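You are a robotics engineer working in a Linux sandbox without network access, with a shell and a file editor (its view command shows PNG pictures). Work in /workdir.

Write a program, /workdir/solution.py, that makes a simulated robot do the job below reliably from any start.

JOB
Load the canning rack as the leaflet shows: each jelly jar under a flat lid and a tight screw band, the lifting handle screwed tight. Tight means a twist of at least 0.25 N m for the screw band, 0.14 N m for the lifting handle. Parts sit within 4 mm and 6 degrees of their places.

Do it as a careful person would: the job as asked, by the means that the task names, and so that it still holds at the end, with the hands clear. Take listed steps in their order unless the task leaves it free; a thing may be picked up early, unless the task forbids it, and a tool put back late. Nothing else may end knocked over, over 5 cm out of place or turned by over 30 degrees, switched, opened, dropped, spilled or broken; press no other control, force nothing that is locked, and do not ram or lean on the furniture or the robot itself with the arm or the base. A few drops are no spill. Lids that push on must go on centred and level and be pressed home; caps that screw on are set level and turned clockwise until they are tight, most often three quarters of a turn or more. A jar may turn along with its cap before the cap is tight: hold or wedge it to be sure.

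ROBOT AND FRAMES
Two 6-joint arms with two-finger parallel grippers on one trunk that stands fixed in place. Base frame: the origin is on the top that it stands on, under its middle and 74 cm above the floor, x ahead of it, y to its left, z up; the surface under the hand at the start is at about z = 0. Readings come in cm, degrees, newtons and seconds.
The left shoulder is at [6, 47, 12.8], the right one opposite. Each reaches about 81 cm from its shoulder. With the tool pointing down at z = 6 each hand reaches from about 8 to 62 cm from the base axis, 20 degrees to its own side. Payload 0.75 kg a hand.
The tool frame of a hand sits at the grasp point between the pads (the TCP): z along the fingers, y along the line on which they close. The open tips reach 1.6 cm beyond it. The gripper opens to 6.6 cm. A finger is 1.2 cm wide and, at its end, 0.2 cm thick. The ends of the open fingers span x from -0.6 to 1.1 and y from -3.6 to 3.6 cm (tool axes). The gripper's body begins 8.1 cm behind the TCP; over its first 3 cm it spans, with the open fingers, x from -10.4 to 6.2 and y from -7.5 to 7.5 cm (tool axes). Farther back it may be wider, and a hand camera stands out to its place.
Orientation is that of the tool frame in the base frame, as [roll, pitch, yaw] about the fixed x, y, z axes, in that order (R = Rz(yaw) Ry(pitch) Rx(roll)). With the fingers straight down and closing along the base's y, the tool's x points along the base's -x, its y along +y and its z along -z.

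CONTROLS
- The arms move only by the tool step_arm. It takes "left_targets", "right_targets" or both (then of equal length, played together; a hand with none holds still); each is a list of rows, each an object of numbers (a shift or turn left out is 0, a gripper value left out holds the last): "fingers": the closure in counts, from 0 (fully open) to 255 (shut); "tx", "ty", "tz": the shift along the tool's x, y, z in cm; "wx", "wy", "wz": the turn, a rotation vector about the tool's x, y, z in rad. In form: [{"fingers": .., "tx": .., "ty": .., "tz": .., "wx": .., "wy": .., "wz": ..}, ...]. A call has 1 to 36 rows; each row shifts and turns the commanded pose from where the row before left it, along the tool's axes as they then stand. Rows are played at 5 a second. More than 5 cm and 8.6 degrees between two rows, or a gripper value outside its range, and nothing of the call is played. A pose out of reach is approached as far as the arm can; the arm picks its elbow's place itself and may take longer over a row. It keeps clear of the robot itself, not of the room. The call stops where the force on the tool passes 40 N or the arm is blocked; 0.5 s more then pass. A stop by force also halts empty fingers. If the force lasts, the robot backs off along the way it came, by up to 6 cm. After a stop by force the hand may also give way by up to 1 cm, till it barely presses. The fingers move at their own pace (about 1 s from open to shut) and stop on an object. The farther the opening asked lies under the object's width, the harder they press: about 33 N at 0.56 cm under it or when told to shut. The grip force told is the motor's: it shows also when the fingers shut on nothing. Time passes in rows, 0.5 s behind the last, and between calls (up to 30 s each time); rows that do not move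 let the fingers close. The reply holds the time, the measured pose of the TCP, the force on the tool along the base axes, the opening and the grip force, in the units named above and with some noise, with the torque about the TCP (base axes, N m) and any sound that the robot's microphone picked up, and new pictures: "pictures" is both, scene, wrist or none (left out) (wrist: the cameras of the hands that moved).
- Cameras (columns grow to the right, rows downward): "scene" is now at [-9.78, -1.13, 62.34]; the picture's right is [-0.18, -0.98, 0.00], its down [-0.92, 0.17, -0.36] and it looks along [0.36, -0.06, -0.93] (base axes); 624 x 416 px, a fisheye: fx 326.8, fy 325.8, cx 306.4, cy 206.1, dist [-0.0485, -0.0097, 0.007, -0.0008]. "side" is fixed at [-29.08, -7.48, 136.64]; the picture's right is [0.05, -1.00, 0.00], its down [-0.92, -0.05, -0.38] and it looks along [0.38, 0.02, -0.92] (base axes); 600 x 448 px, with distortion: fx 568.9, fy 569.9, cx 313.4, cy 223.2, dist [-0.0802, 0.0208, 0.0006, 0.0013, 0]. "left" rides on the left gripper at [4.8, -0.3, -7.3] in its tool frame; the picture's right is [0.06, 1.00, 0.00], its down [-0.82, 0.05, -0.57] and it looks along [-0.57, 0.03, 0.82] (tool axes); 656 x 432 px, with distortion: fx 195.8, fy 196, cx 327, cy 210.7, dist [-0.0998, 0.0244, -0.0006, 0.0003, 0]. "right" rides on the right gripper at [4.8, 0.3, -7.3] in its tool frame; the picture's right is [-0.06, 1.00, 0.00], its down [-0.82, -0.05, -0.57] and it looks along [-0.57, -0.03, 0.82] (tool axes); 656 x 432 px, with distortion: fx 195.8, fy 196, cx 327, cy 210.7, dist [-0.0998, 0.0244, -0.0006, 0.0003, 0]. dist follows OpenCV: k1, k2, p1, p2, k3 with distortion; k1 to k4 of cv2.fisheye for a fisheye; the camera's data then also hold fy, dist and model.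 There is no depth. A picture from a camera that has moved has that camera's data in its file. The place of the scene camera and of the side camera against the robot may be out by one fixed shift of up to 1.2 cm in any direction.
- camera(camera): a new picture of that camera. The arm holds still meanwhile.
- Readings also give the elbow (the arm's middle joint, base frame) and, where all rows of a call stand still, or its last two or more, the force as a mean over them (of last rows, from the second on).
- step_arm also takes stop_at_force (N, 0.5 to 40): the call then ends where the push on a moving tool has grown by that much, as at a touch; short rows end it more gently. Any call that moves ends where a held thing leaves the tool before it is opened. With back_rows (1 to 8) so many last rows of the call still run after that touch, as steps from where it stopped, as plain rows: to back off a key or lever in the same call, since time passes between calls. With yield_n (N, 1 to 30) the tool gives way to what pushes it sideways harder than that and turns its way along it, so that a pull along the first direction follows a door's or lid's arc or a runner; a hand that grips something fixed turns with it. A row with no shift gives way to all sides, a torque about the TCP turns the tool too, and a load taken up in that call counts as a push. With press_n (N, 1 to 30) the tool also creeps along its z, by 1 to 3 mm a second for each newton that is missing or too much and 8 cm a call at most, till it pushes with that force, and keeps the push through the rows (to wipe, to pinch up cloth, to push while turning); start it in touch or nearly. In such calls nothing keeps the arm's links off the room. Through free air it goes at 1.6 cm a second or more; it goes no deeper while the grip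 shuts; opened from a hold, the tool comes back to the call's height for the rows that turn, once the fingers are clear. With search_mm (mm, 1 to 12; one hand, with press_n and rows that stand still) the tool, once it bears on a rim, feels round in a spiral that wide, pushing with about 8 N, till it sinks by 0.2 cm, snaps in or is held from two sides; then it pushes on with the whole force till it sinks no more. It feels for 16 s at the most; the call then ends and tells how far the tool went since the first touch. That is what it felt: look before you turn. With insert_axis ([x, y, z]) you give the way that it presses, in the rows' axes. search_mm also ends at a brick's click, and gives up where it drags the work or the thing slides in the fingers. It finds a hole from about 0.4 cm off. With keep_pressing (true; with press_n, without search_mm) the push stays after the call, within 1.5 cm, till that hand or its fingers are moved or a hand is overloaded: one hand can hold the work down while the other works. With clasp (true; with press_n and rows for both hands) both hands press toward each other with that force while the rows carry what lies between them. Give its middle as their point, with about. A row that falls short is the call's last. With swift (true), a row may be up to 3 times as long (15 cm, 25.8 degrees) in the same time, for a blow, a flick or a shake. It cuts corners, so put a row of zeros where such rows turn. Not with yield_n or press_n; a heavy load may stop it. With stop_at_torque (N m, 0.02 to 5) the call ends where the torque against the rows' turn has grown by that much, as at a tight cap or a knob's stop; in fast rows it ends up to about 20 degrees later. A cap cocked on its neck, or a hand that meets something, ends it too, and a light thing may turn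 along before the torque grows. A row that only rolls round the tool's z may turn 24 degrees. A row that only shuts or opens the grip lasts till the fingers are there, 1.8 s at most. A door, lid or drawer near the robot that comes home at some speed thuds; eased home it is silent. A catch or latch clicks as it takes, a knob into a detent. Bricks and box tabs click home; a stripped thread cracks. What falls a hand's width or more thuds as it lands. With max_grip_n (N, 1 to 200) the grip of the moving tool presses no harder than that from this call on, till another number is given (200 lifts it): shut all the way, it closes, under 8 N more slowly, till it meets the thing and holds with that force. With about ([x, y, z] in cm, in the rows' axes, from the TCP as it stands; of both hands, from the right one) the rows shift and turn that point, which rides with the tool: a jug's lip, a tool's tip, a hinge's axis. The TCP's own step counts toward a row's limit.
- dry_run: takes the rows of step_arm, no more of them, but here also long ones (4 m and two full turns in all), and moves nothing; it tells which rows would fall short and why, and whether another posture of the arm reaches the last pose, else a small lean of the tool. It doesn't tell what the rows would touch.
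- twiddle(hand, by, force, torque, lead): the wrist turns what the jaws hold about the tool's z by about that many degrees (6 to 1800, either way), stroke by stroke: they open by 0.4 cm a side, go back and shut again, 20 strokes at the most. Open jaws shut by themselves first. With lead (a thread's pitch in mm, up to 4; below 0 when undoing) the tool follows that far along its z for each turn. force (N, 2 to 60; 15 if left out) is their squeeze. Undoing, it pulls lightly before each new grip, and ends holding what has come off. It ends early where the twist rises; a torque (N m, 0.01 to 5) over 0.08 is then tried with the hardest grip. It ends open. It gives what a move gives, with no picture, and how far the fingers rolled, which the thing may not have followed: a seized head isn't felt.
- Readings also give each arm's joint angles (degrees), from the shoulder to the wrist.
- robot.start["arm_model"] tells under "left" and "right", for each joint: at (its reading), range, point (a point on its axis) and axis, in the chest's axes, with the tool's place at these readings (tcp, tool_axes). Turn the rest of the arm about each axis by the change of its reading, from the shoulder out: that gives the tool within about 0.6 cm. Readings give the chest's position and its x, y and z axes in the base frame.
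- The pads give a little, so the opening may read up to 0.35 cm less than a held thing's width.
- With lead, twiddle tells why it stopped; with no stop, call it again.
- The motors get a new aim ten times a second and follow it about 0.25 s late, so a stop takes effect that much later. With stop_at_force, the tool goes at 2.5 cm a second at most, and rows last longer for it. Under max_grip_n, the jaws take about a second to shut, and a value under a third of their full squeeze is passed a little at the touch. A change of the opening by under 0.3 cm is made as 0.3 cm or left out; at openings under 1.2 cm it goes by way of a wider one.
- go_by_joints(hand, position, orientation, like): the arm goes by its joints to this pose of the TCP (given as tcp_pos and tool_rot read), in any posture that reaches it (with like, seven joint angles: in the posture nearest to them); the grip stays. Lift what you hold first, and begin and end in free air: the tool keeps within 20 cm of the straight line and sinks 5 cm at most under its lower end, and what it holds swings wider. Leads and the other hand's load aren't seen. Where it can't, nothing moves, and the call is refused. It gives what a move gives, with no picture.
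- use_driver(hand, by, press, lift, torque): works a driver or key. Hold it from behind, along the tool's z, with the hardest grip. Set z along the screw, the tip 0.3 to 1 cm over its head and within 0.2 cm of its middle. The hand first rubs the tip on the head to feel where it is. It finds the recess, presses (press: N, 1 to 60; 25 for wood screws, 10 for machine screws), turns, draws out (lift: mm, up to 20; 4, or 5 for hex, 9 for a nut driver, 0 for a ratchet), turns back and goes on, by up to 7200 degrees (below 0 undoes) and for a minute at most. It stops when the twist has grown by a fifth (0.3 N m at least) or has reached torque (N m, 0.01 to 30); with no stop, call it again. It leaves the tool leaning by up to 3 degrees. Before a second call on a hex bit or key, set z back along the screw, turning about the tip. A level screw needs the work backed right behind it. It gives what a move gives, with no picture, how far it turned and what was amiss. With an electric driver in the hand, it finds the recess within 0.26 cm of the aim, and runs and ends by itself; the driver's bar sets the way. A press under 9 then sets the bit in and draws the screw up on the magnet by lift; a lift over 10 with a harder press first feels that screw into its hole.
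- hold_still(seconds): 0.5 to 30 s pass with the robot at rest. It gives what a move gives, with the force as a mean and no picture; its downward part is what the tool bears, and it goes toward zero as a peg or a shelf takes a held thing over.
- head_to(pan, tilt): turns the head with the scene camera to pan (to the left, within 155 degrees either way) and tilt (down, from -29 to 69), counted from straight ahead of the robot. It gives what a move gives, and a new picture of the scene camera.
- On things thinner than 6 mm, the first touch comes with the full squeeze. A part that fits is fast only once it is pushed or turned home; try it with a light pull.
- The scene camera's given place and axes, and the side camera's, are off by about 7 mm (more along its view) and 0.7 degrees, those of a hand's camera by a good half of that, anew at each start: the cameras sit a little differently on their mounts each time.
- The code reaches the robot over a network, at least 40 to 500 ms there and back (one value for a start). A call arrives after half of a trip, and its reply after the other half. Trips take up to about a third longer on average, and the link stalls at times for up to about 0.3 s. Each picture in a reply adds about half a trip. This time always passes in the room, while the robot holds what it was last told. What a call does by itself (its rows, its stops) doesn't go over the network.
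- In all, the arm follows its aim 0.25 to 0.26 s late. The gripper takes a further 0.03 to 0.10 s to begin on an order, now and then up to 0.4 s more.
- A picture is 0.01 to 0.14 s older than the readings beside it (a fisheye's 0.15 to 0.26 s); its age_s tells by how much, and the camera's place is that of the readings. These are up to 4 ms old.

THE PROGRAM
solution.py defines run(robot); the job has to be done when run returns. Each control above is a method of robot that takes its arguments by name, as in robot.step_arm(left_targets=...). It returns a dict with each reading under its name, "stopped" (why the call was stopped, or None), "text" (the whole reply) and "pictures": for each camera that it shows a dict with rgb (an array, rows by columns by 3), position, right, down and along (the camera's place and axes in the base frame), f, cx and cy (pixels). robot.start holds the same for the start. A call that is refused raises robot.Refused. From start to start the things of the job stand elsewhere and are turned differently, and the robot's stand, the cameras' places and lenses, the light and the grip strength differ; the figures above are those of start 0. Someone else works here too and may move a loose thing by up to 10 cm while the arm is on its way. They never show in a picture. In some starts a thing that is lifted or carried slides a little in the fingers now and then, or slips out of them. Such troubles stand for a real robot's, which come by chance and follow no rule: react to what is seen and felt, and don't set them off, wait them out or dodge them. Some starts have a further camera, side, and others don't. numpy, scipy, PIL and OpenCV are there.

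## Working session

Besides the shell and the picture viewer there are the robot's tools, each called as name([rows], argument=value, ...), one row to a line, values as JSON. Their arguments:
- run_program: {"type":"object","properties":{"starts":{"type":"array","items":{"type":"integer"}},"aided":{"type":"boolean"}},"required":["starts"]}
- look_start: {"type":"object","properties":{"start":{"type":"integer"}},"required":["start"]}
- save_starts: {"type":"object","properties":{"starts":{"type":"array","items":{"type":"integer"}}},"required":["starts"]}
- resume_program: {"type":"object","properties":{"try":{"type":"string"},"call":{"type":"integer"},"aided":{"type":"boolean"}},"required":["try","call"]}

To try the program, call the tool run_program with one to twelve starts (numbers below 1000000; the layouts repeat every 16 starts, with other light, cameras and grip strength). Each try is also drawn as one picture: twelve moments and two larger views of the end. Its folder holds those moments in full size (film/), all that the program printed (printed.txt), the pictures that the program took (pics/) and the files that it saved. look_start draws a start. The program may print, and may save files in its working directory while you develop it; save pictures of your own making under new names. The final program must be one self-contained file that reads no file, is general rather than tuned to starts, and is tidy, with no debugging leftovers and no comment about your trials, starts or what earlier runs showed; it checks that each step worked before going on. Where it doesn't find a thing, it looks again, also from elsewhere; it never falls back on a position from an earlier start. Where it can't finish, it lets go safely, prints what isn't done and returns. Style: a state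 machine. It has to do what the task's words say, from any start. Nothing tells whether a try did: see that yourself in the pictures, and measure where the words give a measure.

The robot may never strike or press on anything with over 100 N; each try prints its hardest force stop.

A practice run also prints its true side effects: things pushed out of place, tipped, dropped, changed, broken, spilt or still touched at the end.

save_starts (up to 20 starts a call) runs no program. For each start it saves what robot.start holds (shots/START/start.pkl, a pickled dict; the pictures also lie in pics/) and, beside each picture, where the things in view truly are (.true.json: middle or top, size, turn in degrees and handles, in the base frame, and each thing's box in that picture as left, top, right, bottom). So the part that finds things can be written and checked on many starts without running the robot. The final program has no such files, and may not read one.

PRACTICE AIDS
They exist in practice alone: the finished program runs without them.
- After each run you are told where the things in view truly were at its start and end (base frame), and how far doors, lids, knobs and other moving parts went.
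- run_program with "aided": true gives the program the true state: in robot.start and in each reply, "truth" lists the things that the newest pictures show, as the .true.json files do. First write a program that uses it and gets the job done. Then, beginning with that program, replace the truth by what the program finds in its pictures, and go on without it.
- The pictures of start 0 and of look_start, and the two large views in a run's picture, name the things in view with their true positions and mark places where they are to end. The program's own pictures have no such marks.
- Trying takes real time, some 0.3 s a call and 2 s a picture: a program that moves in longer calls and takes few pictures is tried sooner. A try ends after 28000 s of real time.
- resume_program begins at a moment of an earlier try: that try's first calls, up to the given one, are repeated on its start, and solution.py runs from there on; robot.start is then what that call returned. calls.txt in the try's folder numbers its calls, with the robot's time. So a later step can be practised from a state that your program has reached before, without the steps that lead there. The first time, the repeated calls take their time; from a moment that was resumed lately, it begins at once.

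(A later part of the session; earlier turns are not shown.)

```bash
cd /workdir; cat src/e_room.py
```

```text
# ---------------------------------------------------------------- room to move

def block(front, rear, step):
    """Points on the skin of a block between two rectangles, each given as z, x0, x1, y0, y1."""
    points = []
    for t in np.linspace(0, 1, int(abs(front[0] - rear[0]) / step) + 2):
        z, x0, x1, y0, y1 = np.array(front) * (1 - t) + np.array(rear) * t
        xs, ys = (np.linspace(low, high, int((high - low) / step) + 2) for low, high in ((x0, x1), (y0, y1)))
        points += [(x, y, z) for x in xs for y in ys if t in (0, 1) or x in xs[[0, -1]] or y in ys[[0, -1]]]
    return np.array(points)


FINGER = np.r_[block((1.6, -0.28, 0.82, 0, 0.25), (-2.4, -1.6, 1.75, 0.3, 2.0), 0.6),
               block((-2.4, -1.6, 1.75, 0.3, 2.0), (-4.5, -2.5, 2.5, 0.4, 2.8), 1.1),
               block((-4.5, -2.5, 2.5, 0.4, 2.8), (-7.4, -2.2, 2.2, 0.4, 2.7), 1.5)]
BODY = np.r_[block((-7.4, -2.8, 2.8, -7.5, 7.5), (-10, -2.8, 2.8, -7.5, 7.5), 1.6),
             block((-7.1, 2.8, 6.2, -1.4, 1.4), (-9.4, 2.8, 6.2, -1.4, 1.4), 1.3),
             block((-8.6, -4.2, 1.5, -2.4, 2.4), (-13.5, -4.2, 1.5, -2.4, 2.4), 2.5),
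             block((-9.8, -11.3, -9, -2.6, 2.6), (-13.5, -9, -4, -2.6, 2.6), 1.5),
             block((-13.5, -3, 3, -3, 3), (-23, -3, 3, -3, 3), 2.5)]


@lru_cache
def hand_shape(opening):
    finger = FINGER + [0, opening / 2, 0]
    return np.r_[finger, finger * [1, -1, 1], BODY]


def arm_shape(arm, p, R, opening=FULL_OPENING):
    """Points on the skin of a hand in a pose, and of its forearm."""
    q = arm.model.joints(p, R)
    elbow = arm.shoulder + UPPER_ARM * (rot_z(q[0]) @ rot_y(q[1] + UPPER_BEND))[:, 2]
    forearm = np.linspace(p - HAND * R[:, 2], elbow, 10)[:, None] + 3.3 * CIRCLE @ (rot_z(q[0]) @ rot_y(q[1] + q[2])).T
    return np.r_[p + hand_shape(opening) @ R.T, forearm.reshape(-1, 3)]


def outline_of(thing):
    """Points round both ends and the middle of a part."""
    ring = thing.kind.radius * CIRCLE @ turn_onto(UP, thing.axis).T
    return np.concatenate([thing.p + thing.axis * thing.kind.height * t + ring for t in (0, 0.5, 1)])


def columns_of(thing):
    """Upright cylinders (x, y, radius, top) that enclose a part."""
    kind = thing.kind
    if thing.upright:
        return [(*thing.p[:2], kind.radius, thing.p[2] + kind.height)]
    along = np.linspace(0, kind.height, int(kind.height / 1.5) + 2)
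    return [(*point[:2], kind.radius, point[2] + kind.radius) for point in thing.p + along[:, None] * thing.axis]


def distance_to(points, columns):
    """The least distance, up to 4, of some points from some upright cylinders."""
    low, high = points.min(axis=0) - 4, points.max(axis=0) + 4
    centres, radii = columns[:, :2], columns[:, 2:3]
    near = columns[np.all((centres + radii > low[:2]) & (centres - radii < high[:2]), axis=1) & (columns[:, 3] > low[2])]
    beside = np.hypot(points[:, None, 0] - near[:, 0], points[:, None, 1] - near[:, 1]) - near[:, 2]
    return float(np.maximum(beside, points[:, None, 2] - near[:, 3]).min(initial=4.0))


def hold_of(kind, pitch=0.0):
    """How an upright part sits in a hand that takes it from above at this pitch, in the tool frame."""
    axis = facing(0, pitch).T @ UP
    return Thing(kind, [kind.offset, 0, PAD_Z] - axis * (kind.grip - PAD_Z), axis)


def pose_for(load, point, heading):
    """The pose of a hand whose load stands upright with its underside at point."""
    R = facing(heading)
    R = turn_onto(R @ load.axis, UP) @ R
    return point - R @ load.p, R


def entry_of(kind, p, R):
    """Where the fingers of a grip from above are drawn back just clear of the part."""
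    return p + R[:, 2] * (kind.height - kind.grip + TIP + 0.7) / R[2, 2]


def side_pose(point, heading, elevation):
    """The pose in which the pads pinch point, the fingers coming in along heading and sloping down."""
    R = facing(heading, elevation - np.pi / 2)
    return point - R @ [PAD_X, 0, PAD_Z], R


def way_in(p, R):
    """The poses by which a slanting hand comes to a grip: high behind it, behind it, at it."""
    return [(p - 6 * R[:, 2] + 8 * UP, R), (p - 6 * R[:, 2], R), (p - 3 * R[:, 2], R), (p, R)]


class Room:
    """What stands on the table and in the rack, and how the hands get at it."""

    MAST = [(0, 0, 5.6, 5.5), (0, 0, 4.3, 13), (-2, 0, 3.2, 35), (-6, 0, 4, 60)]

    def __init__(self, calibration, arms):
        self.calibration, self.arms = calibration, arms
        self.scenery, self.things, self.racked = [], [], {}
        self.phantoms, self.mishaps = [], []

    # ------------------------------------------------------------ what is where

    def place(self, number):
        return self.calibration.rack if number == STUD else self.calibration.cup(number)

    def record(self, number, thing):
        self.racked[thing.kind, number] = thing.relative(self.calibration.rack, rot_z(self.calibration.rack_turn))

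    def part(self, kind, number):
        return self.racked[kind, number].carried(self.calibration.rack, rot_z(self.calibration.rack_turn))

    def parts(self):
        return self.things + [self.part(*key) for key in self.racked]

    def loose(self, kind):
        return [thing for thing in self.things if thing.kind is kind]

    def empty(self, kind):
        return [number for number in kind.places if (kind, number) not in self.racked]

    def due(self, kind):
        """How many parts of a kind must still be on the table."""
        return max(len(self.empty(kind)) - sum(arm.load is not None and arm.load.kind is kind for arm in self.arms), 0)

    def complete(self):
        return all(len(self.loose(kind)) >= self.due(kind) for kind in LEAFLET_ORDER)

    def find(self, view, centre, half):
        """What looks like loose parts in a view, leaving out the robot, the rack and the leaflet."""
        rack, blind = self.calibration.rack, view.blind.copy()
        screens = self.MAST[:2] + [(*rack[:2], PLATE_R + 0.5, CUP_Z)] + [column for column in self.scenery if column[3] > 1]
        screens += [column for key in self.racked for column in columns_of(self.part(*key))]
        for x, y, _ in (arm.shoulder for arm in self.arms):
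            screens += [(x, y, 10.8, 2), (x, y, 6, 9), (x, y, 3.5, 16), (x - 12, y, 6, 6), (x - 17, y, 6, 6)]
        for x, y, radius, top in screens:
            view.hide(np.r_[radius * CIRCLE, radius * CIRCLE + top * UP] + [x, y, 0])
        found, view.blind = find_things(view, centre, half), blind
        return [thing for thing in found if all(gap(thing.middle, screen) > screen[2] + 0.5 for screen in screens)]

    def update(self, found, doubted):
        """Takes in the parts found in a view; doubted ones that were not found stay only while some are missing."""
        for thing in doubted:
            thing.score, thing.measured = 0.0, False
        things = found + [thing for thing in self.things if all(gap(thing.middle, new.middle) > 4 for new in found)]
        self.things = sorted(things, key=lambda thing: -thing.measured - thing.score)
        self.things = [thing for kind in LEAFLET_ORDER for thing in self.loose(kind)[:self.due(kind)]]

    def survey(self, view):
        """Takes stock from a view of the whole table."""
        self.scenery = find_scenery(view, self.calibration.rack)
        for arm in self.arms:
            view.hide(arm.p + 1.15 * hand_shape(FULL_OPENING) @ arm.R.T)
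        found = self.find(view, np.add(TABLE_HIGH, TABLE_LOW) / 2, np.subtract(TABLE_HIGH, TABLE_LOW) / 2 + 4)
        found = [thing for thing in distinct(found) if thing.score > {JAR: 0.25, LID: 0.55, BAND: 0.45, HANDLE: 0.3}[thing.kind]
                 and not any(other.kind is thing.kind and gap(other.middle, thing.middle) < 2 for other in self.phantoms)]
        self.update(found, self.things)

    def refresh(self, view, centre):
        """Measures the loose parts round centre in the view of a hand, and returns them."""
        known = [thing for thing in self.things if gap(thing.middle, centre) < 14 and view.shows(thing)]
        located = [(locate(view, guess), guess in known) for guess in self.find(view, centre, 18) + known]
        seen = distinct(thing for thing, expected in located if thing and (expected or thing.score > 0.76))
        self.update(seen, known)
        return [thing for thing in seen if thing in self.things]

    # ------------------------------------------------------------ what is in the way

    def columns(self, ignore=None):
        """All that is in the way, but for the parts round the point ignore."""
        rack = self.calibration.rack
        columns = self.MAST + self.scenery + [(*rack[:2], PLATE_R, PLATE_Z), (*rack[:2], 0.9, STUD_Z)]
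        columns += [(*self.place(number)[:2], CUP_R + 0.2, CUP_Z) for number in CUPS]
        columns += [(*arm.shoulder[:2], *size) for arm in self.arms for size in ((10.2, 2.5), (8.5, 21))]
        for thing in self.parts():
            if ignore is None or gap(thing.middle, ignore) > 2:
                columns += columns_of(thing)
        return np.array(columns)

    def ceiling(self):
        """The height above which a hand passes over all parts."""
        return max([JAR.height + PLATE_Z] + [column[3] for thing in self.parts() for column in columns_of(thing)])

    def clearance(self, arm, poses, ignore=None, load=None, opening=FULL_OPENING):
        """How close an arm, and a load given in the frame of its hand, come to anything in these poses."""
        columns, least = self.columns(ignore), np.inf
        for p, R in poses:
            shape = arm_shape(arm, p, R, opening)
            shape = shape if load is None else np.r_[shape, outline_of(load.carried(p, R))]
            least = min(least, distance_to(shape, columns), p[2] + (BODY @ R[2]).min(), max(WALL_Y - np.abs(shape[:, 1]).max(), 0.3))
        return least

    def dislike(self, p, R):
        """How much a pose is like those that a hand was bound for when something went wrong."""
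        return sum(np.exp(-(angle_between(R, other_R) / (25 * DEG)) ** 2)
                   for other_p, other_R in self.mishaps if gap(p, other_p) < 9)

    # ------------------------------------------------------------ plans

    def plan_heading(self, arm, load, point, liked=0.0, spare=0.0):
        """Score and heading of the best pose in which a load stands at point; liked counts from the arm's bearing."""
        options, bearing = [], arm.bearing(point)
        for turn in np.arange(-165, 166, 15) * DEG:
            p, R = pose_for(load, point, bearing + turn)
            entry = entry_of(load.kind, p, R)
            if arm.reaches(p, R) and arm.reaches(entry + spare * towards(bearing), R):
                room = self.clearance(arm, [(p, R), (entry, R), (entry + 5 * UP, R)], point)
                if room > 0.2 + spare / 2:
                    options.append((min(room, 2.5) - 0.3 * abs(turn - liked) - self.dislike(p, R), bearing + turn))
        return max(options, default=None)

    def can_grip(self, arm, thing, spare=0.5):
        """Whether the hand can take a part with its fingers straight down."""
        return self.plan_heading(arm, hold_of(thing.kind), thing.p, spare=spare) is not None

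    def plan_grip(self, arm, thing, liked=0.0):
        """The pose in which to take an upright part from above, leaning only if there is little room."""
        options = []
        for pitch in np.array([0, 10, -10, 20, -20, 28, -28]) * DEG:
            hold = hold_of(thing.kind, pitch)
            plan = self.plan_heading(arm, hold, thing.p, liked, spare=0.5 if pitch else 0)
            if plan:
                options.append((plan[0] - 3 * abs(pitch) - bool(pitch), pose_for(hold, thing.p, plan[1])))
                if options[-1][0] > 0.3:
                    break
        return max(options, key=lambda option: option[0])[1] if options else None

    def free_spots(self, kind, arms):
        """Places on the table for a part within reach of these arms, the roomiest first."""
        columns = self.columns()
        spots = np.mgrid[4:42:1.0, -45:45:1.0].reshape(2, -1).T
        radii = np.array([np.linalg.norm(spots - arm.shoulder[:2], axis=1) for arm in arms])
        room = (np.linalg.norm(spots[:, None] - columns[:, :2], axis=2) - columns[:, 2]
                - np.clip(columns[:, 3] - 3, 0, 6) * 0.3).min(axis=1) - kind.radius
        score = np.minimum(room, 9) - 0.3 * np.maximum(radii.max(axis=0) - 48, 0)
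        usable = (room > 0.5) & (radii.min(axis=0) > 22) & (radii.max(axis=0) < 58)
        return [Thing(kind, at_height(spots[k], 0)) for k in np.argsort(-score) if usable[k]][:90]

    def plan_relay(self, arm, taker):
        """A spot, and a heading, at which arm sets its load down for taker."""
        for spot in self.free_spots(arm.load.kind, [arm, taker]):
            plan = self.can_grip(taker, spot) and self.plan_heading(arm, arm.load, spot.p, spare=0.5)
            if plan:
                return spot, plan[1]
        return None

    def side_grips(self, arm, point, headings, elevations, sweep):
        """Slanting grips on point that stay clear while turned by sweep either way: room, heading, elevation."""
        grips = []
        for heading in headings:
            for elevation in elevations:
                poses = [side_pose(point, heading - sweep, elevation)] + way_in(*side_pose(point, heading + sweep, elevation))
                if all(arm.reaches(*pose) for pose in poses):
                    grips.append((self.clearance(arm, poses, point), heading, elevation))
        return [grip for grip in grips if grip[0] > 0.3]

    def plan_two_hands(self, axis):
        """Which arm holds the jar at axis and which turns its band, each with its heading and elevation."""
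        low, high, best = at_height(axis, HOLD_Z), at_height(axis, TURN_Z), (-np.inf, None)
        for holder, turner in (self.arms, self.arms[::-1]):
            holds = self.side_grips(holder, low, np.arange(0, 360, 10) * DEG, np.array([19, 23, 27, 32]) * DEG, 0)
            turns = holds and self.side_grips(turner, high, turner.bearing(axis) + np.arange(-70, 71, 10) * DEG,
                                              np.array([45, 55, 65, 75]) * DEG, SWEEP)
            shapes = [arm_shape(holder, *side_pose(low, *hold[1:]), 5.8) for hold in holds]
            for turn_room, heading, elevation in turns:
                poses = [side_pose(high, heading + side, elevation) for side in (-SWEEP, SWEEP)]
                tree = cKDTree(np.concatenate([arm_shape(turner, *pose, 5.8) for pose in poses]))
                cost = 0.2 * abs(elevation - 58 * DEG) + 0.4 * self.dislike(*poses[1])
                for (hold_room, *hold), shape in zip(holds, shapes):
                    rooms = np.minimum([hold_room, turn_room, tree.query(shape, distance_upper_bound=3)[0].min() - 0.1], 2)
                    score = rooms.min() + 0.2 * rooms.mean() - cost - 0.4 * self.dislike(*side_pose(low, *hold))
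                    if rooms.min() > 0.15 and score > best[0]:
                        best = score, ((holder, *hold), (turner, heading, elevation))
        return best[1]

    def plan_rod_grip(self, arms, handle):
        """Which arm takes the lying handle by its rod, leaning over the knob, and the pose in which it does."""
        point, options = handle.p + handle.axis * ROD_GRIP, []
        slopes = [(0, 90 + slope) for slope in (4, 12, 20, 27, 34)] + [(180, 90 - slope) for slope in (30, 38)]
        for arm in arms:
            for flip, elevation in np.array(slopes) * DEG:
                for skew in np.array([0, -7, 7, -14, 14]) * DEG:
                    p, R = side_pose(point, heading_of(handle.axis) + flip + skew, elevation)
                    p = p + 0.3 * R[:, 2]
                    poses = [(p, R), (p - 3 * R[:, 2], R), (p - 3 * R[:, 2] + 5 * UP, R), (p + 5 * UP, R)]
                    if arm.reaches(*poses[0]) and arm.reaches(*poses[1]):
                        room = self.clearance(arm, poses, handle.middle, opening=ROD_OPENING)
                        cost = 2 * abs(elevation - 110 * DEG) + 4 * abs(skew) + 0.01 * gap(point, arm.shoulder)
                        options += [(min(room, 2) - cost - self.dislike(p, R), arm, p, R)] if room > 0.2 else []
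        return max(options, key=lambda option: option[0])[1:] if options else None

    def plan_standing(self, arm, taker):
        """Where and in which pose arm stands up the handle that it holds by the rod, for taker."""
        for spot in self.free_spots(HANDLE, [arm, taker]):
            options, outward = [], arm.bearing(spot.p) + np.pi * (arm.load.axis[0] > 0)
            for turn in np.arange(-90, 91, 15) * DEG if self.can_grip(taker, spot) else ():
                p, R = pose_for(arm.load, spot.p, outward + turn)
                poses = way_in(p, R) + [(p + 9 * UP, R)]
                if all(arm.reaches(*pose) for pose in poses):
                    room = self.clearance(arm, poses)
                    options += [(min(room, 2) - 0.3 * abs(turn) - self.dislike(p, R), p, R)] if room > 0.6 else []
            if options:
                return (spot, *max(options, key=lambda option: option[0])[1:])
        return None
```

```bash
cd /workdir; sed -n 1,330p src/f_job.py
```

```text
# ---------------------------------------------------------------- the job

class Job:
    """The state machine: each state is a method that returns the next state."""

    def __init__(self, robot):
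        self.robot = robot
        self.calibration = Calibration()
        self.arms = [Arm(robot, side, self.calibration) for side in ("left", "right")]
        self.room = Room(self.calibration, self.arms)
        self.calibrated, self.tight, self.rounds = set(), set(), Counter()
        self.arm = self.thing = self.number = self.unchecked = None
        self.troubles = self.fumbles = self.progress = self.idle = 0
        self.state = self.survey

    def step(self):
        try:
            self.state = self.state()
        except (Trouble, ValueError, self.robot.Refused) as trouble:
            print(f"{self.state.__name__}: {trouble}")
            self.troubles, self.idle = self.troubles + 1, self.idle + 3
            self.room.mishaps += [arm.model.tool(arm.goal) for arm in self.arms]
            self.state = self.recover
        self.idle += 1
        if len(self.room.racked) + len(self.tight) > self.progress:
            self.progress, self.idle = len(self.room.racked) + len(self.tight), 0
            self.room.mishaps.clear()
        if self.state and self.idle > PATIENCE:
            self.state = self.give_up

    # ------------------------------------------------------------ getting about

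    def other(self, arm):
        return self.arms[arm is self.arms[0]]

    def nearest(self, point):
        return min(self.arms, key=lambda arm: gap(arm.shoulder, point))

    def cruising_height(self, arm):
        depth = TIP if arm.load is None else max(TIP, -(outline_of(arm.load) @ arm.R[2]).min())
        return self.room.ceiling() + 1.5 + depth

    def room_along(self, arm, path):
        other, poses = self.other(arm), [arm.model.tool(q) for q in path]
        tree = cKDTree(arm_shape(other, other.p, other.R))
        between = min(tree.query(arm_shape(arm, *pose), distance_upper_bound=5)[0].min() for pose in poses)
        return min(self.room.clearance(arm, poses, load=arm.load), between - 1)

    def clearest(self, arm, ways):
        """The first of some ways that has room enough, or else the one with the most."""
        rooms = []
        for way in ways:
            rooms.append(self.room_along(arm, way))
            if rooms[-1] > 1.4:
                return way
        if max(rooms) < -0.5:
            raise Trouble(f"the {arm.side} hand finds no clear way")
        return ways[np.argmax(rooms)]

    def rise(self, arm, height):
        above = at_height(arm.p, height)
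        if arm.p[2] < height - 0.5:
            arm.move(above, arm.eased(above, arm.R))

    def travel(self, arm, p, R):
        """Takes a hand that points down up, over everything and down to a pose."""
        height = self.cruising_height(arm)
        self.rise(arm, height)
        over = at_height(p, max(p[2], height))
        R_over, detour = arm.eased(over, R), []
        for end, turned in ((arm.p, arm.R), (over, R)):
            point = arm.polar(arm.bearing(end), 30, max(end[2], 16))
            detour += arm.arc(point, turned, detour[-1] if detour else None)
        path = self.clearest(arm, [arm.arc(over, R_over), detour + arm.arc(over, R_over, detour[-1])])
        arm.follow(path + (arm.line(p, arm.eased(p, R), 1.5, path[-1]) if p[2] < over[2] else []))

    def swing(self, arm, p, R):
        """Changes between upright and slanting poses, by way of a higher one if need be."""
        ways = [arm.swing(p, R)]
        for height in (26, 36):
            for bearing in (arm.bearing(p), arm.bearing(arm.p)):
                for end, turned in ((arm.p, arm.R), (p, R)):
                    first = arm.swing(arm.polar(bearing, 35, height), rot_z(bearing - arm.bearing(end)) @ turned)
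                    ways.append(first + arm.swing(p, R, first[-1]))
        ways = ways[:1] + [way for way in ways[1:] if np.all(way > JOINT_LOW - 0.05) and np.all(way < JOINT_HIGH + 0.05)]
        arm.follow(self.clearest(arm, ways))

    def park(self, arm):
        p, R = arm.polar(0, 28, 22), facing(0)
        if lean(-arm.R[:, 2]) > 42 * DEG or abs(arm.q[3]) > 60 * DEG:
            self.rise(arm, 16)
            self.swing(arm, p, R)
        elif np.linalg.norm(arm.p - p) > 2 or angle_between(arm.R, R) > 10 * DEG:
            self.travel(arm, p, R)

    def take_over(self, arm):
        self.park(self.other(arm))
        self.arm = arm
        return arm

    def withdraw(self, arm, distance, opening=FULL_OPENING):
        """Opens the hand and draws it back along its fingers."""
        arm.release(opening)
        arm.move(arm.p - distance * arm.R[:, 2], arm.R, step=0.8)

    # ------------------------------------------------------------ looking

    def scan(self, point):
        """Looks with the nearest hand for parts round a point of the table."""
        arm = self.take_over(self.nearest(point))
        bearing, radius = arm.bearing(point), gap(point, arm.shoulder)
        for reach in (radius - 8, radius - 18, radius - 28):
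            p, R = arm.polar(bearing, np.clip(reach, 24, 48), 21), facing(bearing, 25 * DEG * (radius < 28))
            if self.room.clearance(arm, [(p, R)], load=arm.load) > 1.5:
                self.travel(arm, p, R)
                return self.room.refresh(arm.look(), point)
        return []

    def spot_again(self, arm, thing):
        """Measures a loose part where it was last seen; None if it is no longer there."""
        seen = self.room.refresh(arm.look(), thing.middle)
        return next((other for other in seen if other.kind is thing.kind and gap(other.middle, thing.middle) < 4), None)

    def view_place(self, arm, number):
        """Looks at a place of the rack from beside it, so that nothing held hides it; also tells if the rack was seen."""
        for turn in np.array([160, -160, 120, -120, 80, -80]) * DEG:
            target = self.room.place(number)
            heading = arm.bearing(target) + turn
            p, R = at_height(target + 4.5 * towards(heading), self.cruising_height(arm) + 1.5), facing(heading)
            if self.room.clearance(arm, [(p, arm.eased(p, R))], load=arm.load) > 1:
                self.travel(arm, p, R)
                view = arm.look()
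                self.calibration.loosen_rack(0.15, 0.5 * DEG)
                yield view, arm.check_rack(view)

    def see_part(self, arm, kind, number):
        """Measures a part in the rack and notes where it is; None if it isn't there."""
        for tries, (view, _) in enumerate(islice(self.view_place(arm, number), 3)):
            guess = Thing(kind, at_height(self.room.place(number), (TOUCH_Z[kind] + SEAT_Z[kind]) / 2))
            thing = measure(view, guess, free_height=kind in (BAND, HANDLE), spread=1.0 + 0.6 * tries)
            if thing is not None and (kind is LID or gap(thing.p, guess.p) < 0.7):
                self.room.record(number, thing)
                return thing
        return None

    def see_load(self, arm, view):
        if not arm.still_holds():
            raise Trouble(f"the {arm.load.kind.name} has left the fingers")
        arm.load = measure_held(view, arm.load, arm.p, arm.R)

    # ------------------------------------------------------------ gripping and setting down

    def grip(self, arm, kind, p, R, width):
        """Lines the hand up with a grip, goes in along the fingers and closes them."""
        arm.settle(p - R[:, 2] * ((p - arm.p) @ R[:, 2]), R, across=0.12, along=0.5)
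        if arm.creep(p, R, R[:, 2], step=0.6) > 0.35:
            raise Trouble(f"the fingers met something at the {kind.name}")
        arm.close_on(kind, width)

    def lift(self, arm, thing):
        """Takes up a part that has just been gripped, and so drawn between the fingers."""
        load = thing.relative(arm.p, arm.R)
        arm.load, self.fumbles = Thing(load.kind, load.p * [1, 0, 1], unit(load.axis * [1, 0, 1])), 0
        arm.load.p[2] += max(TIP - arm.load.p[2], 0) * (load.kind is LID)
        arm.move(arm.p + 2 * UP, arm.R, step=0.7)

    def set_down(self, arm, point, heading, entry):
        """Lowers the load onto point, lined up from the height entry on."""
        self.travel(arm, *pose_for(arm.load, at_height(point, entry + 1.5), heading))
        if arm.load.kind is not LID:
            self.see_load(arm, arm.look())
        p, R = pose_for(arm.load, at_height(point, entry + 0.5), heading)
        arm.move(p, R, step=0.5)
        arm.settle(p, R)
        if arm.creep(*pose_for(arm.load, point - 0.1 * UP, heading), -UP, step=0.45) > 0.6:
            raise Trouble(f"the {arm.load.kind.name} does not come down")

    def let_go(self, arm, kind):
        self.withdraw(arm, kind.height - kind.grip + TIP + 1)

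    def regrip(self, thing, liked):
        """Takes hold of a part in the rack from above."""
        arm, kind = self.take_over(self.nearest(thing.p)), thing.kind
        self.unchecked = kind, self.number
        plan = self.room.plan_heading(arm, hold_of(kind), thing.p, liked, spare=-0.5)
        if plan is None:
            raise Trouble(f"the {kind.name} in the rack cannot be gripped")
        p, R = pose_for(hold_of(kind), thing.p, plan[1])
        self.travel(arm, entry_of(kind, p, R), R)
        self.grip(arm, kind, p, R, kind.width)

    def wind_back(self, arm, kind, axis):
        """Grips a part that is being screwed on anew, crosswise to the last grip so as to centre it."""
        arm.release(min(kind.width + 1.5, FULL_OPENING))
        for roll in (270 * DEG, 0):
            arm.settle(at_height(axis, SEAT_Z[kind] + kind.grip + 0.2), facing(arm.heading), across=0.17, along=0.25)
            if roll:
                arm.relax()
                arm.roll_to(arm.aim[5] - roll)
        arm.close_on(kind, kind.width)

    # ------------------------------------------------------------ states: taking stock

    def survey(self):
        """Finds the rack, the loose parts and what else stands about, with the arms out of the way."""
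        for arm in sorted(self.arms, key=lambda arm: -arm.sign * arm.p[1]):
            self.park(arm)
        scene = View(self.robot.head_to(pan=(0, 12, -12)[self.troubles % 3], tilt=62)["pictures"]["scene"])
        rack, ready = find_rack(scene), len(self.calibrated) == 2
        if rack is None and not ready:
            raise Trouble("the rack is not to be seen")
        if rack is not None and gap(rack, self.calibration.rack) > 4:
            self.calibration.put_rack(rack)
        elif rack is not None and ready:
            scene.p += self.calibration.rack - rack
        self.room.survey(scene)
        if not ready:
            return self.calibrate
        return self.choose if self.room.complete() else self.search

    def calibrate(self):
        """Lets each hand look at the rack's holes and at its own fingers."""
        for arm in sorted(set(self.arms) - self.calibrated, key=lambda arm: gap(arm.shoulder, self.calibration.rack)):
            self.take_over(arm)
            views, sightings = [], 0
            for short, aside, z, turn, pitch in CALIBRATION_POSES:
                rack = self.calibration.rack
                bearing = arm.bearing(rack)
                p = arm.polar(bearing, min(gap(rack, arm.shoulder), 52) - short, z) + aside * towards(bearing + np.pi / 2)
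                self.travel(arm, p, facing(bearing + turn * DEG, pitch * DEG))
                views.append(arm.look())
                sightings += arm.check_rack(views[-1])
                if sightings >= 4 and arm.model.add_fingers(views, arm.opening):
                    self.calibrated.add(arm)
                    break
            else:
                raise Trouble(f"the {arm.side} hand does not see the rack well")
        return self.survey

    def search(self):
        """Goes over the table with the hand cameras till all parts are found."""
        for y in (0, 20, 40, 60, -20, -40, -60):
            for x in (2, 21, 40, 56):
                if not self.room.complete() and all(gap((x, y), arm.shoulder) > 12 for arm in self.arms):
                    self.scan(np.array([x, y, 0.0]))
        return self.choose

    def inspect(self):
        """Checks the place of the rack that was last worked on."""
        kind, number = self.unchecked
        holder = next((arm for arm in self.arms if arm.load is not None), None)
        seen = self.see_part(self.take_over(holder or self.nearest(self.room.place(number))), kind, number)
        self.unchecked, self.number = None, number
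        if seen is None:
            self.tight.discard((kind, number))
            if self.room.racked.pop((kind, number), None) is not None:
                raise Trouble(f"the {kind.name} is not in its place")
        elif kind is LID and gap(seen.p, self.room.part(JAR, number).p) > 0.33:
            return self.take_lid_off
        elif seen.p[2] > SEAT_Z[kind] + 0.25:
            self.tight.discard((kind, number))
        return self.choose

    # ------------------------------------------------------------ states: what to do next

    def choose(self):
        """Picks the next step in the leaflet's order."""
        if self.unchecked:
            return self.inspect
        for arm in self.arms:
            if arm.load is not None:
                self.take_over(arm)
                return self.deliver
        for kind in LEAFLET_ORDER:
            slack = [number for number in self.slack(kind) if (kind, number) in self.room.racked]
            for number in slack:
                self.thing, self.number = self.room.part(kind, number), number
                if kind is HANDLE or (self.thing.p[2] > SEAT_Z[BAND] + 0.17 and self.rounds[number] < 2):
                    return self.take_hold
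            if self.room.empty(kind):
                return self.assign(kind)
            if slack:
                self.number = slack[self.troubles % len(slack)]
                return self.tighten_band
        return self.finish

    def slack(self, kind):
        """The places where a part of this kind is yet to be screwed tight."""
        return [number for number in kind.places if kind in (BAND, HANDLE) and (kind, number) not in self.tight]

    def setters(self, kind, number):
        """The arms that can set a part on a place of the rack."""
        target = Thing(kind, at_height(self.room.place(number), TOUCH_Z[kind]))
        able = [arm for arm in self.arms if self.room.can_grip(arm, target)]
        return able or [self.nearest(target.p)]

    def assign(self, kind):
        """Pairs a loose part with an empty place, so that few parts have to change hands."""
        things, empty = self.room.loose(kind), self.room.empty(kind)
        if not things:
            raise Trouble(f"no {kind.name} is to be seen")
        if not things[0].upright:
            self.thing, self.number = things[0], STUD
            return self.fetch_rod
        takers = [[arm for arm in self.arms if self.room.can_grip(arm, thing, spare=0)] for thing in things]
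        setters = [self.setters(kind, number) for number in empty]
        cost = np.array([[gap(thing.p, self.calibration.rack) + (0 if set(take) & set(put) else 100 if take else 1000)
                          for put in setters] for thing, take in zip(things, takers)])
        pairs = zip(*linear_sum_assignment(cost))
        row, column = min(pairs, key=lambda pair: cost[pair] - 150 * (len(takers[pair[0]]) == 2))
        self.thing, self.number = things[row], empty[column]
        able = takers[row] or [arm for arm in self.arms if self.room.plan_grip(arm, self.thing)]
        if not able:
            return self.look_closer
        place = self.room.place(self.number)
        self.take_over(min(able, key=lambda arm: (arm not in setters[column], gap(arm.shoulder, place))))
        return self.fetch

    def look_closer(self):
        """Measures a part that seems to be out of reach."""
        if self.thing.measured:
            raise Trouble(f"the {self.thing.kind.name} cannot be gripped where it is")
        self.scan(self.thing.middle)
        return self.lost_sight(self.thing)

    def lost_sight(self, thing):
        """The state to go on with after a part was not found where it was thought to be."""
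        if thing in self.room.things:
```

```bash
cd /workdir; sed -n 330,600p src/f_job.py
```

```text
        if thing in self.room.things:
            self.room.things.remove(thing)
            self.room.phantoms.append(thing)
            self.room.mishaps.append((self.arm.p, self.arm.R))
        return self.choose if self.room.complete() else self.survey

    # ------------------------------------------------------------ states: carrying

    def fetch(self):
        """Picks up the chosen part, after seeing it twice in the same place."""
        arm, thing, liked = self.arm, self.thing, 0.0
        for looks in range(6):
            pose = self.room.plan_grip(arm, thing, liked) if thing.upright else None
            if pose is None:
                return self.choose
            entry, liked = entry_of(thing.kind, *pose), wrap(heading_of(-pose[1][:, 0]) - arm.bearing(thing.p))
            if looks > 1 and gap(entry, arm.p) < 0.8 and angle_between(pose[1], arm.R) < 5 * DEG:
                break
            height = entry[2] if looks else max(entry[2] + 2, self.cruising_height(arm))
            self.travel(arm, at_height(entry, height), pose[1])
            before, thing = thing, self.spot_again(arm, thing)
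            if thing is None:
                return self.lost_sight(before)
        else:
            raise Trouble(f"the hand does not get over the {thing.kind.name}")
        self.room.things.remove(thing)
        self.grip(arm, thing.kind, *pose, thing.kind.width)
        self.lift(arm, thing)
        return self.deliver

    def deliver(self):
        """Decides where the held part goes."""
        arm, kind = self.arm, self.arm.load.kind
        if lean(-arm.load.axis) > 45 * DEG:
            return self.stand_handle
        if self.number not in self.room.empty(kind):
            self.number = self.room.empty(kind)[0]
        askew = lean(-arm.load.axis) > (4 if kind in (BAND, HANDLE) else 12) * DEG
        early = any(self.room.empty(other) for other in LEAFLET_ORDER[:LEAFLET_ORDER.index(kind)])
        if askew or early or self.fumbles > 1 or arm not in self.setters(kind, self.number):
            return self.relay
        return self.put_in_rack

    def relay(self):
        """Sets the part down where the hand that is to rack it can take it straight from above."""
        arm, kind = self.arm, self.arm.load.kind
        plan = self.room.plan_relay(arm, arm if arm in self.setters(kind, self.number) else self.other(arm))
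        if plan is None:
            raise Trouble(f"there is no room to pass the {kind.name} on")
        spot, heading = plan
        self.set_down(arm, spot.p, heading, 0.3)
        self.room.things.append(spot)
        self.let_go(arm, kind)
        return self.choose

    def put_in_rack(self):
        """Sets the held part on its place in the rack, after a fresh look at that place."""
        arm, kind, number = self.arm, self.arm.load.kind, self.number
        below = {LID: JAR, BAND: LID}.get(kind)
        for view, rack_seen in self.view_place(arm, number):
            self.see_load(arm, view)
            seen = below and measure(view, self.room.part(below, number))
            if seen or (rack_seen and not below):
                break
        else:
            self.unchecked = below and (below, number)
            raise Trouble(f"the place for the {kind.name} is not to be seen")
        point = at_height(seen.p if below else self.room.place(number), TOUCH_Z[kind])
        if below:
            self.room.record(number, seen)
        if kind is BAND and rack_seen:
            point = (point + at_height(self.room.part(JAR, number).p, TOUCH_Z[kind])) / 2
        liked = 160 * DEG if kind in (BAND, HANDLE) else wrap(arm.heading - arm.bearing(point))
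        plan = self.room.plan_heading(arm, arm.load, point, liked, spare=-0.5)
        if plan is None:
            raise Trouble(f"the place for the {kind.name} is out of reach")
        self.unchecked = kind, number
        self.set_down(arm, point, plan[1], {JAR: CUP_Z, HANDLE: STUD_Z}.get(kind, TOUCH_Z[LID] + 0.3))
        self.room.record(number, Thing(kind, point))
        arm.load = None
        if kind in (BAND, HANDLE):
            return self.screw_band if kind is BAND else self.screw_handle
        self.let_go(arm, kind)
        return self.choose

    def take_lid_off(self):
        """Picks up a lid that lies off the middle of its jar, closing across the way it is off."""
        lid, jar = self.room.part(LID, self.number), self.room.part(JAR, self.number)
        liked = wrap(heading_of(lid.p - jar.p) - self.nearest(lid.p).bearing(lid.p), np.pi)
        self.regrip(lid, liked)
        del self.room.racked[LID, self.number]
        self.lift(self.arm, lid)
        return self.put_in_rack

    def fetch_rod(self):
        """Picks up the lying handle by its rod, after seeing it twice in the same place."""
        handle, arms = self.thing, self.arms
        for looks in range(6):
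            plan = self.room.plan_rod_grip(arms, handle)
            if plan is None:
                return self.choose if looks else self.look_closer
            arm, p, R = plan
            entry, arms = p - 3.5 * R[:, 2], [self.take_over(arm)]
            if looks > 1 and gap(entry, arm.p) < 0.8 and angle_between(R, arm.R) < 5 * DEG:
                break
            self.travel(arm, entry if looks else at_height(entry, 14.5), R)
            before, handle = handle, self.spot_again(arm, handle)
            if handle is None or handle.upright:
                return self.lost_sight(before)
        else:
            raise Trouble("the hand does not get over the handle")
        self.room.things.remove(handle)
        arm.set_fingers(ROD_OPENING)
        self.grip(arm, HANDLE, p, R, ROD_WIDTH)
        self.lift(arm, handle)
        return self.stand_handle

    def stand_handle(self):
        """Stands the handle on the table, so that it can be taken by its knob."""
        arm = self.arm
        taker = arm if arm in self.setters(HANDLE, STUD) else self.other(arm)
        plan = self.room.plan_standing(arm, taker)
        if plan is None:
            raise Trouble("there is no room to stand the handle up")
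        spot, p, R = plan
        heading = heading_of(R[:, 2]) + np.pi * (arm.load.axis[0] > 0)
        self.rise(arm, 17)
        self.swing(arm, p + 9 * UP, R)
        arm.move(p + 3 * UP, R)
        self.see_load(arm, arm.look())
        p, R = pose_for(arm.load, spot.p, heading)
        arm.move(p + 1.2 * UP, R)
        arm.settle(p + 1.2 * UP, R)
        arm.creep(p - 0.5 * UP, R, -UP, step=0.3)
        self.room.things.append(spot)
        self.withdraw(arm, 6)
        self.park(arm)
        return self.choose

    # ------------------------------------------------------------ states: screwing

    def take_hold(self):
        """Grips a band or the handle in the rack again, with the wrist wound back."""
        self.regrip(self.thing, 160 * DEG)
        return self.screw_band if self.thing.kind is BAND else self.screw_handle

    def screw_band(self):
        """Runs a band down its thread with one hand, pressing so that the jar does not turn along."""
        arm, axis = self.arm, self.room.part(BAND, self.number).p
        self.rounds[self.number] += 1
        for stroke in range(3):
            if stroke:
                self.wind_back(arm, BAND, axis)
            for roll in np.linspace(arm.aim[5], JOINT_HIGH[5], 4)[1:]:
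                arm.screw(axis, roll, 7.0)
        self.withdraw(arm, 2.5)
        return self.choose

    def tighten_band(self):
        """One hand holds the jar while the other twists its band tight."""
        number = self.number
        self.unchecked = BAND, number
        band = self.see_part(self.take_over(self.nearest(self.room.place(number))), BAND, number)
        plan = band and self.room.plan_two_hands(band.p)
        if plan is None:
            raise Trouble("there is no way to hold the jar and its band")
        (holder, *hold), (turner, heading, elevation) = plan
        point, slips = at_height(band.p, TURN_Z), 0
        self.park(self.arm)
        self.reach_in(holder, JAR, *side_pose(at_height(band.p, HOLD_Z), *hold))
        self.reach_in(turner, BAND, *side_pose(point, heading + SWEEP, elevation))
        for sweeps in range(MAX_SWEEPS):
            if sweeps:
                turner.release()
                turner.follow([turner.model.joints(*side_pose(point, heading + turn, elevation)) for turn in (0, SWEEP)])
                self.grip(turner, BAND, *side_pose(point, heading + SWEEP, elevation), BAND.width)
            held, turned = self.twist_against(holder, turner, point, heading, elevation)
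            slips += held + turned > 0.85 * (HOLDER_TWIST + TURNER_TWIST)
            if (held > HOLDER_TWIST and turned > TURNER_TWIST) or slips == 3:
                self.tight.add((BAND, number))
                break
        for arm in (turner, holder):
            self.withdraw(arm, 6)
            self.park(arm)
        if (BAND, number) not in self.tight:
            raise Trouble("the band does not get tight")
        return self.choose

    def reach_in(self, arm, kind, p, R):
        high, behind, near, _ = way_in(p, R)
        self.swing(arm, *high)
        arm.move(*behind)
        arm.move(*near, step=1.0)
        self.grip(arm, kind, p, R, kind.width)

    def twist_against(self, holder, turner, point, heading, elevation):
        """One short sweep of the turning hand; the greatest twists that the two hands then feel against each other."""
        twists = []
        for turn in np.linspace(SWEEP, -SWEEP, 5)[1:]:
            holder.read(turner.follow([turner.model.joints(*side_pose(point, heading + turn, elevation))], 2, free=False))
            twists.append((-holder.twist, turner.twist))
            if -holder.twist > HOLDER_TWIST and turner.twist > TURNER_TWIST:
                return twists[-1]
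        return max(twists, key=sum)

    def screw_handle(self):
        """Screws the handle onto the stud till the twist rises, then pressing so that the rack does not turn along."""
        arm, axis, stiff = self.arm, self.room.place(STUD), 0
        for _ in range(MAX_HANDLE_STEPS):
            if arm.aim[5] > JOINT_HIGH[5] - 3 * DEG:
                self.wind_back(arm, HANDLE, axis)
            roll = min(arm.aim[5] + (7 if stiff else 14) * DEG, JOINT_HIGH[5])
            arm.screw(axis, roll, FIRM_PRESS + stiff if stiff else LIGHT_PRESS)
            stiff = stiff + 1 if arm.twist > 0.6 * HANDLE_TWIST else 0
            if arm.twist > HANDLE_TWIST or (stiff > 3 and arm.twist > 0.75 * HANDLE_TWIST):
                self.tight.add((HANDLE, STUD))
                self.withdraw(arm, 3.5)
                return self.choose
            if stiff > 5:
                break
        raise Trouble("the handle does not get tight")

    # ------------------------------------------------------------ states: ending, well or not

    def recover(self):
        """Frees the hands that carry nothing, then starts again from a fresh look at the table."""
        for arm in sorted(self.arms, key=lambda arm: -arm.p[2]):
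            arm.relax()
            if arm.load is not None and arm.still_holds():
                self.fumbles += 1
            elif arm.p[2] < self.room.ceiling() + TIP + 1 or arm.opening < FULL_OPENING - 0.3:
                self.withdraw(arm, 6 if lean(-arm.R[:, 2]) > 12 * DEG else 3)
                self.park(arm)
        return self.survey

    def finish(self):
        for arm in self.arms:
            self.park(arm)
        print("The rack is loaded.")

    def give_up(self):
        """Sets down what is held, clears the hands and tells what is left to do."""
        for arm in self.arms:
            for step in (self.set_aside, self.clear_hand):
                try:
                    step(arm)
                except (Trouble, ValueError) as trouble:
                    print(f"give_up: {trouble}")
        for kind in LEAFLET_ORDER:
            if self.room.empty(kind) or self.slack(kind):
                print(f"Not done: {kind.name}s: {len(self.room.empty(kind))} not in place, {len(self.slack(kind))} not tight.")

    def set_aside(self, arm):
        """Lowers a load, as it is held, onto a free spot of the table."""
        for spot in self.room.free_spots(arm.load.kind, [arm])[:1] if arm.load else ():
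            self.park(arm)
            R = facing(arm.bearing(spot.p))
            p = at_height(spot.p, -(outline_of(arm.load) @ R[2]).min())
            self.travel(arm, p + 1.5 * UP, R)
            arm.creep(p - 0.3 * UP, R, -UP, step=0.4)

    def clear_hand(self, arm):
        self.withdraw(arm, 4)
        self.park(arm)


def run(robot):
    job = Job(robot)
    while job.state:
        job.step()
```

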